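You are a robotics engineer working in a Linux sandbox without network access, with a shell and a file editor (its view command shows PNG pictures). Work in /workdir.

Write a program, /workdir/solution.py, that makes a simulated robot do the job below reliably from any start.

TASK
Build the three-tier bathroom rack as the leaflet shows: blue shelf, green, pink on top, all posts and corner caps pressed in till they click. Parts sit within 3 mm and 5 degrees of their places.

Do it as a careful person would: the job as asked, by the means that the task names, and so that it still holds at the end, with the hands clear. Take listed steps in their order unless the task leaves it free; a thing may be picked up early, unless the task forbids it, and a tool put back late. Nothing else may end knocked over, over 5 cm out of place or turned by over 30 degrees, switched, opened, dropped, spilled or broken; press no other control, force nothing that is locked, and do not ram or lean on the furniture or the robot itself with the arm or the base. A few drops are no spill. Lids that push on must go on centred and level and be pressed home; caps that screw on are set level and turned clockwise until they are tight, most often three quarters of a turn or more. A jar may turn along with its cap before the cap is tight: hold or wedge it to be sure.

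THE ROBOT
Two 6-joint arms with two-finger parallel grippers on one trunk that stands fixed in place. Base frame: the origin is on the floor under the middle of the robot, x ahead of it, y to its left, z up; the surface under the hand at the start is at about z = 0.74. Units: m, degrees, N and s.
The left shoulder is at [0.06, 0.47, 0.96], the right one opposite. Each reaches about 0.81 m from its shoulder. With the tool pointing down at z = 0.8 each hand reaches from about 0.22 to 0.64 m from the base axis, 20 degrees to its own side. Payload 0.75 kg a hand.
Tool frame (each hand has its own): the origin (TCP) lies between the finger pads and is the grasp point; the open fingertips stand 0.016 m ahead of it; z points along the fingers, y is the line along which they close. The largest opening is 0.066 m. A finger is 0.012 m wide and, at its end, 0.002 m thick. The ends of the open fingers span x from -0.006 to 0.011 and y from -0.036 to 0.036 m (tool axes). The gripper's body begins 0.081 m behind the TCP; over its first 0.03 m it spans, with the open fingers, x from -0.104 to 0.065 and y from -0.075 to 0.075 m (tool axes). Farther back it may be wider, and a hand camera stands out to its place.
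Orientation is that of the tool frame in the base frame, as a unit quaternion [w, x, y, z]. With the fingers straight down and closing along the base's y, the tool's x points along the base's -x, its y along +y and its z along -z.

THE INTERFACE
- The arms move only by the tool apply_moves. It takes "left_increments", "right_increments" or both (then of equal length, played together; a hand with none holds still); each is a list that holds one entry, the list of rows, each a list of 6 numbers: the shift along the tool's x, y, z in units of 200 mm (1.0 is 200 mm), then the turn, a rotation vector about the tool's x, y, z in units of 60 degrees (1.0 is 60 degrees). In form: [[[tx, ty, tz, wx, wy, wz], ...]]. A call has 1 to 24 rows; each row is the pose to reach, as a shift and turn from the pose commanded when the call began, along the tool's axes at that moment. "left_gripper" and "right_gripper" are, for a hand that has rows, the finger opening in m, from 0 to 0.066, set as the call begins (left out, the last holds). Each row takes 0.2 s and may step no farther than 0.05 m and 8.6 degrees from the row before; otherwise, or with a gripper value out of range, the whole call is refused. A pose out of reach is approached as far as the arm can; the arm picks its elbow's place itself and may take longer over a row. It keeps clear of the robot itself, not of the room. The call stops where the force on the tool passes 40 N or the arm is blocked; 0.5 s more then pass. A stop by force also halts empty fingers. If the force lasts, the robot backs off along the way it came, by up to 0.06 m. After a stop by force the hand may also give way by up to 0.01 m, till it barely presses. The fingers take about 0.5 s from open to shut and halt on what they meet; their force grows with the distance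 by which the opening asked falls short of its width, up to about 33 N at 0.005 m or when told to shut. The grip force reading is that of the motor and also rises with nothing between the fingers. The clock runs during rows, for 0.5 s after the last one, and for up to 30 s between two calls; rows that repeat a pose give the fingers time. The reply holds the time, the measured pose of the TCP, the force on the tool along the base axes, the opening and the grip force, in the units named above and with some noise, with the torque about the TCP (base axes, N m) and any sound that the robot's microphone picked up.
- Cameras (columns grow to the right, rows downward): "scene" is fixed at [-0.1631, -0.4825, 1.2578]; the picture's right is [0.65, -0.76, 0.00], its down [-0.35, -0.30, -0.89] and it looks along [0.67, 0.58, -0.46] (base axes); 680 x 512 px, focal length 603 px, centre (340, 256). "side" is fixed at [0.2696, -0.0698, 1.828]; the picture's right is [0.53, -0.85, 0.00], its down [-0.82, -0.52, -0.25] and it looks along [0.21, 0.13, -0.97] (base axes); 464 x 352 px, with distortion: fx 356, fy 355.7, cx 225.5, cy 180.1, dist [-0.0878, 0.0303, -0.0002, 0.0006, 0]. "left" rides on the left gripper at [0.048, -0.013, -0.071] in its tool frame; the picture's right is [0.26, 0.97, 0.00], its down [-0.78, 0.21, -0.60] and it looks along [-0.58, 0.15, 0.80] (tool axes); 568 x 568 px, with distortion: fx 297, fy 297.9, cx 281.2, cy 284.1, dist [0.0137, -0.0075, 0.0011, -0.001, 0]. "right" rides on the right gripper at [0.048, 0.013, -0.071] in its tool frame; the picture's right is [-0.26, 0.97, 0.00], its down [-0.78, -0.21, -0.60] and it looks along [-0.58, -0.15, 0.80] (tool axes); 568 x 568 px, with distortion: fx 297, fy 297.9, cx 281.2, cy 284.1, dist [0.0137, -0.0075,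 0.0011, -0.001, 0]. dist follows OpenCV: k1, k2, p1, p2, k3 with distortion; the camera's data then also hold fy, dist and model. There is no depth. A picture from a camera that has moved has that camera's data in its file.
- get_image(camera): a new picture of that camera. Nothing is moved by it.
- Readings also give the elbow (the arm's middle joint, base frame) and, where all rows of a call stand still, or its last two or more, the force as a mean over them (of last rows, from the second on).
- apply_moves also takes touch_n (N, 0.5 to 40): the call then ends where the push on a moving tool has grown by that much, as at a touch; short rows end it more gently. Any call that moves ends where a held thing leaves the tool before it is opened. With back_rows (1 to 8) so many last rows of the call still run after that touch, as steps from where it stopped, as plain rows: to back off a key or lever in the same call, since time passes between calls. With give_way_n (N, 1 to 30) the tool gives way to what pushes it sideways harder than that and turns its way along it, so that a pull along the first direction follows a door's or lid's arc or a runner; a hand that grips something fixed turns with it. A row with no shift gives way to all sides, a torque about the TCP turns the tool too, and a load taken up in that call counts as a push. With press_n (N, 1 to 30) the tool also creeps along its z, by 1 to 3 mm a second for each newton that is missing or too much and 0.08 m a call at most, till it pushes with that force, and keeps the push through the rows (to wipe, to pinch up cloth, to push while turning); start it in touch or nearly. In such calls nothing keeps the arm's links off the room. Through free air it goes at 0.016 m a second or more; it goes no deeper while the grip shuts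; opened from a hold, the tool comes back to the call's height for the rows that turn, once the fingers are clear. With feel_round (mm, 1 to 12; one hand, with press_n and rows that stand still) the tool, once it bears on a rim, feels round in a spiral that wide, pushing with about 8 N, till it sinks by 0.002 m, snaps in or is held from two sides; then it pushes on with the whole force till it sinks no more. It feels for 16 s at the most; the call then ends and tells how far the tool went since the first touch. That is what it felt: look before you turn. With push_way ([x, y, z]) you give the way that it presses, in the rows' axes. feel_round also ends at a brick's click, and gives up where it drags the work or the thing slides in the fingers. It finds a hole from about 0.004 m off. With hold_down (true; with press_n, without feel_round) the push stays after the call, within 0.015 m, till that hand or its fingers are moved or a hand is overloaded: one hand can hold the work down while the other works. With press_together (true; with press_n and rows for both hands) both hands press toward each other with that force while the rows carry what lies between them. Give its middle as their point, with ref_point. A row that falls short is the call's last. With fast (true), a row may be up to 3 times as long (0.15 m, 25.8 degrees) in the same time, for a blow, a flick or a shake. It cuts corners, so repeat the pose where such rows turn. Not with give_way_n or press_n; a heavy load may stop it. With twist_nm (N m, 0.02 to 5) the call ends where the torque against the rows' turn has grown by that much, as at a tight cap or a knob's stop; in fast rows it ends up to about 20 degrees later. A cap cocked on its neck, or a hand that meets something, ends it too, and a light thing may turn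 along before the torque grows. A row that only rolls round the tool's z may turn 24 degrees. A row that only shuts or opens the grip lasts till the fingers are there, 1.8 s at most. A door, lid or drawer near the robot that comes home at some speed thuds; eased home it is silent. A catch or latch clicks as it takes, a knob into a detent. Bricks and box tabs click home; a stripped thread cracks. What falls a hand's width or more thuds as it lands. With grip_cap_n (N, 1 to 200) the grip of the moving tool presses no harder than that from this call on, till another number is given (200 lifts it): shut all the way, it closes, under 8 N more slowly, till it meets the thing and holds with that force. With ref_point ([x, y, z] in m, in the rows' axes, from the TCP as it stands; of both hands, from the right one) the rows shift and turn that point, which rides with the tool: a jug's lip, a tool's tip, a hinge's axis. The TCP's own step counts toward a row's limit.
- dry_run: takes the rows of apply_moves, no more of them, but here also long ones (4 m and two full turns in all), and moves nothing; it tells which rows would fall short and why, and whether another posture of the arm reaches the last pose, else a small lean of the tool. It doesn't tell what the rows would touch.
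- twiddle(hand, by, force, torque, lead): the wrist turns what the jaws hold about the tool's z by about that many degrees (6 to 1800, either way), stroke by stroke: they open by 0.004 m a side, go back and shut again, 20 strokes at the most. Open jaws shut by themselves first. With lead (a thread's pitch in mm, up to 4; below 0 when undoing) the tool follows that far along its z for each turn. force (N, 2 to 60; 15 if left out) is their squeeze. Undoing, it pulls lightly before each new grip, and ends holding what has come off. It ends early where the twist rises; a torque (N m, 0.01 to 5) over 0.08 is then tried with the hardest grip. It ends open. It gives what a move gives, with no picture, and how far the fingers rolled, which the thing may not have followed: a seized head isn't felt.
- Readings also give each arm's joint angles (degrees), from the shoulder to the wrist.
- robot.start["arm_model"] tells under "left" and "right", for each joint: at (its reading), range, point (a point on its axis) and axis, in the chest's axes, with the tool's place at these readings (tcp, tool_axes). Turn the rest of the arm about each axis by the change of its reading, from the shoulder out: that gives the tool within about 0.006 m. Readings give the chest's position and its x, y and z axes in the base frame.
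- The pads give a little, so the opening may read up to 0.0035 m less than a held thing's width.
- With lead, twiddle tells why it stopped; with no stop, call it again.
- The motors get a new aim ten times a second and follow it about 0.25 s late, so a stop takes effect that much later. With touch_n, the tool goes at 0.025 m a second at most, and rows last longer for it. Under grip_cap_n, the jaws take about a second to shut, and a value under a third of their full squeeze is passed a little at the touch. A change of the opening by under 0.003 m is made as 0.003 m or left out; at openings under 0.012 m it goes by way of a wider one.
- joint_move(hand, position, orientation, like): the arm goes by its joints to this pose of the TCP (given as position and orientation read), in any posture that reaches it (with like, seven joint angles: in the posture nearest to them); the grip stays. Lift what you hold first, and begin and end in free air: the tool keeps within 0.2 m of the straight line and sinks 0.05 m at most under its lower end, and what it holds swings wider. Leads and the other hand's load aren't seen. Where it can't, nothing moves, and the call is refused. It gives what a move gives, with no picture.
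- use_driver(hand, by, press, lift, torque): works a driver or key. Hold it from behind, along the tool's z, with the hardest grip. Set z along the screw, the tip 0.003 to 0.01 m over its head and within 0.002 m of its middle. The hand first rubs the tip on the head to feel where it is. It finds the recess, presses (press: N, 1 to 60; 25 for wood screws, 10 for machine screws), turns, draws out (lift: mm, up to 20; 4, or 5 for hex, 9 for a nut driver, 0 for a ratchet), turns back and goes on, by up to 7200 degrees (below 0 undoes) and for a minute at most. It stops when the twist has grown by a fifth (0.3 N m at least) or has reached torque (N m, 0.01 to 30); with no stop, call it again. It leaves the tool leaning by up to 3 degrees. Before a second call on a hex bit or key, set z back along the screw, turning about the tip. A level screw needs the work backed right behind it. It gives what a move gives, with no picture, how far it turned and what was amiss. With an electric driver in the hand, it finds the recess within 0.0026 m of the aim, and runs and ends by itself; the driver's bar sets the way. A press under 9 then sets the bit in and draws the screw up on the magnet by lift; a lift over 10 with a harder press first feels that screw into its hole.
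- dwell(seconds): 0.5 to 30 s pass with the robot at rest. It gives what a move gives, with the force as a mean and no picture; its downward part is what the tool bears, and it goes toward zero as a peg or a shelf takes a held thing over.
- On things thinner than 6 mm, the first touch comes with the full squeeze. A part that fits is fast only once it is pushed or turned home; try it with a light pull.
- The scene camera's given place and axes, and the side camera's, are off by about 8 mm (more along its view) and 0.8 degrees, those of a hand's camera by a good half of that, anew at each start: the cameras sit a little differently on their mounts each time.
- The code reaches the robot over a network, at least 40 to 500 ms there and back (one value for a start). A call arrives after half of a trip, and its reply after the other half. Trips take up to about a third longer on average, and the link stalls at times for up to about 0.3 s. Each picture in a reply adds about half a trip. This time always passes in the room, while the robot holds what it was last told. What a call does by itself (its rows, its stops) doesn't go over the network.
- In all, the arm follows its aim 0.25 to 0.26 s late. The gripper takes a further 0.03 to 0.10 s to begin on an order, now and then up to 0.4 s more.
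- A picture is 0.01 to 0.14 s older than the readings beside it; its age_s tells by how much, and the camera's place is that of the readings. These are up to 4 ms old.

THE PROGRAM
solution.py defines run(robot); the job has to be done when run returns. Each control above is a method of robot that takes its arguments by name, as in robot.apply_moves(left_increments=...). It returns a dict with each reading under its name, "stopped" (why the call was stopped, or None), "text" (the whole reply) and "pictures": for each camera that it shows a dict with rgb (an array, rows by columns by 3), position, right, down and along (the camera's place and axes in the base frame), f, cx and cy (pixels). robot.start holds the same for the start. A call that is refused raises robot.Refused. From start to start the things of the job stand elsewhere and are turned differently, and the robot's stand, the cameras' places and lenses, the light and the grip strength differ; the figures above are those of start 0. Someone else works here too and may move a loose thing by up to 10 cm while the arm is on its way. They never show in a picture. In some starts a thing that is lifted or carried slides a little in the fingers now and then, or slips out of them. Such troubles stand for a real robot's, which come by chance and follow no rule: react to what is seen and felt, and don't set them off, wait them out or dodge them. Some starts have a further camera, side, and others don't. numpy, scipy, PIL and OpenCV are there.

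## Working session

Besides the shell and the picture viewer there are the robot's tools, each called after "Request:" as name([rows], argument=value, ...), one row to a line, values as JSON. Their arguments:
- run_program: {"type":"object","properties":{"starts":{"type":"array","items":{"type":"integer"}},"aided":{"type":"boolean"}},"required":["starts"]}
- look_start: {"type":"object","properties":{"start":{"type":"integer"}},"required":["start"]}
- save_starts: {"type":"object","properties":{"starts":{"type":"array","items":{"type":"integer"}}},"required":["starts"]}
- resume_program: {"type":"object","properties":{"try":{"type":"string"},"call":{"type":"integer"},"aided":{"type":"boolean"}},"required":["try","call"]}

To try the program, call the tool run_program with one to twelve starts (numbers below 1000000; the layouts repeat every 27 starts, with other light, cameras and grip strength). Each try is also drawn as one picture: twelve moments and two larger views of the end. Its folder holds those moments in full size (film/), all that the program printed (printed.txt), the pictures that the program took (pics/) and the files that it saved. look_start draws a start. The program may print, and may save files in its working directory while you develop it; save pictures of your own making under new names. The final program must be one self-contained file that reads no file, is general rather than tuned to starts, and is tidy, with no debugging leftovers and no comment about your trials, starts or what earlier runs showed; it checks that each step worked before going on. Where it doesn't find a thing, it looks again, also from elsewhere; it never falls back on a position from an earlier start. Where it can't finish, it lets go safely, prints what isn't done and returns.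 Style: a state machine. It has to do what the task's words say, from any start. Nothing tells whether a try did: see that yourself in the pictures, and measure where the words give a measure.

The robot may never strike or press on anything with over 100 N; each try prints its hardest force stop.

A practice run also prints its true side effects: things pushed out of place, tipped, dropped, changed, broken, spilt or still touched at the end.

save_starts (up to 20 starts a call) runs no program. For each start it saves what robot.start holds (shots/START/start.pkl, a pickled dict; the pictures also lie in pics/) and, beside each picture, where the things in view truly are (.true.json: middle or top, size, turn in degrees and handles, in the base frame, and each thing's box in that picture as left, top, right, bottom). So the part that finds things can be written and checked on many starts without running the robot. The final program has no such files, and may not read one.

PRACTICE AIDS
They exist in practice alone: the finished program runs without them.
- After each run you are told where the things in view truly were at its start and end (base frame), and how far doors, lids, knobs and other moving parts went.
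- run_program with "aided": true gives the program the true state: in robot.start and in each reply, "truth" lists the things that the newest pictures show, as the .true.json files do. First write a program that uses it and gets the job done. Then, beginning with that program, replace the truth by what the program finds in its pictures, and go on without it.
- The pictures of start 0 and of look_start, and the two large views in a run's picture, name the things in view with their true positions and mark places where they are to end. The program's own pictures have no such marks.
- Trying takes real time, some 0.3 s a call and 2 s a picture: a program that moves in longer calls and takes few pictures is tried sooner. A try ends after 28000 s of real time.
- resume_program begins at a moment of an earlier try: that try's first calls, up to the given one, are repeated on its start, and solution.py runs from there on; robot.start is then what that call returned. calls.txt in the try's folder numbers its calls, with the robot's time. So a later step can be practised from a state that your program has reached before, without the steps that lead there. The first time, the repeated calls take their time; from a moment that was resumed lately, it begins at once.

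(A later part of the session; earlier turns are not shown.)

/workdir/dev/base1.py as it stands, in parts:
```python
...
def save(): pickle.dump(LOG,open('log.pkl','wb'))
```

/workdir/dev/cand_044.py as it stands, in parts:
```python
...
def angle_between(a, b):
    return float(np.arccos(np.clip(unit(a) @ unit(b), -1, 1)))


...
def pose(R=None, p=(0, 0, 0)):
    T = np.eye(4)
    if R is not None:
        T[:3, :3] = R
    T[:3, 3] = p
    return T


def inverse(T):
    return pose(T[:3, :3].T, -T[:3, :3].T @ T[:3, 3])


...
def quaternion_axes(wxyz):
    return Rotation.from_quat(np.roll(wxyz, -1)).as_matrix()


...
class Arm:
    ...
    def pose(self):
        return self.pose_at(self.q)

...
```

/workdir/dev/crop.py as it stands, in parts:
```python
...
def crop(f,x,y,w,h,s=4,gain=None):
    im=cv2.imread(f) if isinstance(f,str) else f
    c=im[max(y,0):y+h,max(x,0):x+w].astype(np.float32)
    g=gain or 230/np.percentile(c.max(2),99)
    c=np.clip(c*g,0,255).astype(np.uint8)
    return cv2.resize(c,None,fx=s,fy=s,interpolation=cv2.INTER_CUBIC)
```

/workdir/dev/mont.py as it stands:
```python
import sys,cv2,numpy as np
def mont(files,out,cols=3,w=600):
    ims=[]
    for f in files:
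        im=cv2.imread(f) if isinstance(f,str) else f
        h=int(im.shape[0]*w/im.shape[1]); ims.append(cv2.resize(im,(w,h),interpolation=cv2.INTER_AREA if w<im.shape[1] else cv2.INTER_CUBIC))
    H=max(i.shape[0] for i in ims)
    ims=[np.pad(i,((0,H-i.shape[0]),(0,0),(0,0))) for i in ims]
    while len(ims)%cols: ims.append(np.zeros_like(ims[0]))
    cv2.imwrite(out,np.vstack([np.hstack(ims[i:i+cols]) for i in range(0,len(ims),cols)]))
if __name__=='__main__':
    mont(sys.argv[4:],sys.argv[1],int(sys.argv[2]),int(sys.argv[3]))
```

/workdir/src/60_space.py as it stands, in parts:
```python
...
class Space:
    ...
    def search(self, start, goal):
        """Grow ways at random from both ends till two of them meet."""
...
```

Request:
resume_program(try="045_start428", call=515, aided=true)

```text
start 428: the program ran to its end; ended at 1094 s after 3 calls; force stops 0; side effects: none; picture: runs/046_start428/film.png
truly, at the start (base frame, m): blue shelf middle [0.56, 0.136, 0.761], turned 78.0 degrees; green shelf middle [0.365, 0.441, 0.757], turned -108.0 degrees; pink shelf middle [0.563, 0.418, 0.757], turned -92.0 degrees; rack post middle [0.452, -0.099, 0.795], turned 77.0 degrees; rack post middle [0.44, -0.149, 0.795], turned 77.0 degrees; rack post middle [0.429, -0.2, 0.795], turned 77.0 degrees; rack post middle [0.417, -0.251, 0.795], turned 77.0 degrees; rack post middle [0.396, -0.086, 0.795], turned 77.0 degrees; rack post middle [0.384, -0.136, 0.795], turned 77.0 degrees; rack post middle [0.372, -0.187, 0.795], turned 77.0 degrees; rack post middle [0.36, -0.238, 0.795], turned 77.0 degrees; corner cap middle [0.475, -0.349, 0.751], turned -152.0 degrees; corner cap middle [0.637, -0.091, 0.751], turned -108.0 degrees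; corner cap middle [0.413, -0.318, 0.751], turned -67.0 degrees; corner cap middle [0.285, 0.026, 0.751], turned -38.0 degrees; post stand middle [0.378, -0.162, 0.751], turned -103.0 degrees
truly, at the end (base frame, m): blue shelf middle [0.378, 0.228, 0.761], turned -1.0 degrees; green shelf middle [0.378, 0.228, 0.865], turned 179.0 degrees; pink shelf middle [0.379, 0.227, 0.965], turned 179.0 degrees; rack post middle [0.285, 0.288, 0.915], turned 88.0 degrees; rack post middle [0.473, 0.285, 0.915], turned -108.0 degrees; rack post middle [0.283, 0.17, 0.815], turned 56.0 degrees; rack post middle [0.473, 0.285, 0.815], turned 4.0 degrees; rack post middle [0.283, 0.17, 0.915], turned -164.0 degrees; rack post middle [0.471, 0.167, 0.915], turned -76.0 degrees; rack post middle [0.471, 0.167, 0.815], turned -79.0 degrees; rack post middle [0.285, 0.288, 0.815], turned 45.0 degrees; corner cap middle [0.475, -0.349, 0.751], turned -152.0 degrees; corner cap middle [0.637, -0.091, 0.751], turned -108.0 degrees; corner cap middle [-0.026, 0.163, 0.057], turned 61.0 degrees; corner cap middle [0.474, 0.285, 0.984], turned -91.0 degrees; post stand middle [0.377, -0.164, 0.751], turned -104.0 degrees
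None
time_s: 1092.8
left_position: [0.35, 0.0496, 1.0108]
left_orientation: [0.127, 0.819, -0.55, 0.101]
left_contact_force: [-2.3, 2.8, -0.1]
left_moment: [-0.24, -0.12, 0.02]
left_grip_width: 0.0
left_grip_force: 25.4
left_joint angles: [51.4, 19.7, 0.0, 74.6, 11.1, 70.3, 161.3]
left_elbow: [0.158, 0.347, 1.2221]
right_position: [0.3803, -0.0133, 1.0126]
right_orientation: [-0.343, 0.598, -0.437, -0.578]
right_contact_force: [9.6, 7.7, -4.1]
right_moment: [-0.04, -0.02, -0.28]
right_grip_width: 0.0223
right_grip_force: 0.1
right_joint angles: [34.5, 34.5, 0.0, 83.7, 90.3, 77.4, -112.1]
right_elbow: [0.2401, -0.3461, 1.1743]
right joints allow a turn about the tool's z of: [280.0, -60.0]
chest position: [0.0, -0.0001, 0.96]
chest axes: [[1.0, 0.0, 0.0], [0.0, 1.0, 0.0], [0.0, 0.0, 1.0]]
```

Request:
resume_program(try="045_start428", call=513, aided=true)

```text
start 428: the program ran to its end; ended at 1086 s after 3 calls; force stops 0; side effects: rk cap2 is still touched; picture: runs/047_start428/film.png
truly, at the start (base frame, m): blue shelf middle [0.56, 0.136, 0.761], turned 78.0 degrees; green shelf middle [0.365, 0.441, 0.757], turned -108.0 degrees; pink shelf middle [0.563, 0.418, 0.757], turned -92.0 degrees; rack post middle [0.452, -0.099, 0.795], turned 77.0 degrees; rack post middle [0.44, -0.149, 0.795], turned 77.0 degrees; rack post middle [0.429, -0.2, 0.795], turned 77.0 degrees; rack post middle [0.417, -0.251, 0.795], turned 77.0 degrees; rack post middle [0.396, -0.086, 0.795], turned 77.0 degrees; rack post middle [0.384, -0.136, 0.795], turned 77.0 degrees; rack post middle [0.372, -0.187, 0.795], turned 77.0 degrees; rack post middle [0.36, -0.238, 0.795], turned 77.0 degrees; corner cap middle [0.475, -0.349, 0.751], turned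 -152.0 degrees; corner cap middle [0.637, -0.091, 0.751], turned -108.0 degrees; corner cap middle [0.413, -0.318, 0.751], turned -67.0 degrees; corner cap middle [0.285, 0.026, 0.751], turned -38.0 degrees; post stand middle [0.378, -0.162, 0.751], turned -103.0 degrees
truly, at the end (base frame, m): blue shelf middle [0.378, 0.228, 0.761], turned -1.0 degrees; green shelf middle [0.378, 0.228, 0.865], turned 179.0 degrees; pink shelf middle [0.379, 0.227, 0.965], turned 179.0 degrees; rack post middle [0.285, 0.288, 0.915], turned 89.0 degrees; rack post middle [0.473, 0.285, 0.915], turned -108.0 degrees; rack post middle [0.283, 0.17, 0.815], turned 56.0 degrees; rack post middle [0.473, 0.285, 0.815], turned 4.0 degrees; rack post middle [0.283, 0.17, 0.915], turned -164.0 degrees; rack post middle [0.471, 0.167, 0.915], turned -76.0 degrees; rack post middle [0.471, 0.167, 0.815], turned -79.0 degrees; rack post middle [0.285, 0.288, 0.815], turned 45.0 degrees; corner cap middle [0.475, -0.349, 0.751], turned -152.0 degrees; corner cap middle [0.637, -0.091, 0.751], turned -108.0 degrees; corner cap middle [0.352, 0.043, 1.003], turned -51.0 degrees; corner cap middle [0.474, 0.285, 0.984], turned -91.0 degrees; post stand middle [0.377, -0.164, 0.751], turned -104.0 degrees
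None
time_s: 1084.5
left_position: [0.3512, 0.0516, 1.0121]
left_orientation: [0.127, 0.819, -0.55, 0.101]
left_contact_force: [-2.5, 5.1, 0.7]
left_mean force: [-3.12, 4.93, -0.01]
left_moment: [-0.19, 0.02, -0.03]
left_grip_width: 0.0226
left_grip_force: 33.2
left_joint angles: [51.1, 19.5, 0.0, 74.7, 11.1, 70.5, 161.0]
left_elbow: [0.158, 0.3481, 1.2229]
right_position: [0.3641, 0.0268, 1.0058]
right_orientation: [-0.343, 0.599, -0.437, -0.577]
right_contact_force: [-2.6, -3.6, 0.6]
right_mean force: [-3.16, -3.33, 0.74]
right_moment: [0.07, -0.05, -0.05]
right_grip_width: 0.0103
right_grip_force: 32.8
right_joint angles: [39.4, 37.1, 0.0, 80.2, 92.3, 72.9, -111.5]
right_elbow: [0.2359, -0.325, 1.1628]
left joints allow a turn about the tool's z of: [330.0, -10.0]
chest position: [0.0, -0.0001, 0.96]
chest axes: [[1.0, 0.0, 0.0], [0.0, 1.0, 0.0], [0.0, 0.0, 1.0]]
```

```bash
cd /workdir/runs; sed -n 505,520p 045_start428/calls.txt; ls 047_start428/pics
```

```text
505 1062.9 s apply_moves
506 1068.5 s apply_moves
507 1071.9 s apply_moves
508 1073.3 s apply_moves
509 1073.5 s get_image
510 1076.0 s apply_moves
511 1077.2 s apply_moves
512 1078.3 s apply_moves
513 1084.5 s apply_moves
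514 1090.6 s apply_moves
515 1092.8 s apply_moves
516 1096.7 s apply_moves
517 1096.9 s get_image
518 1098.8 s apply_moves
519 1103.0 s apply_moves
520 1107.0 s apply_moves
569_scene.json
569_scene.png
570_left.json
570_left.png
571_right.json
571_right.png
```

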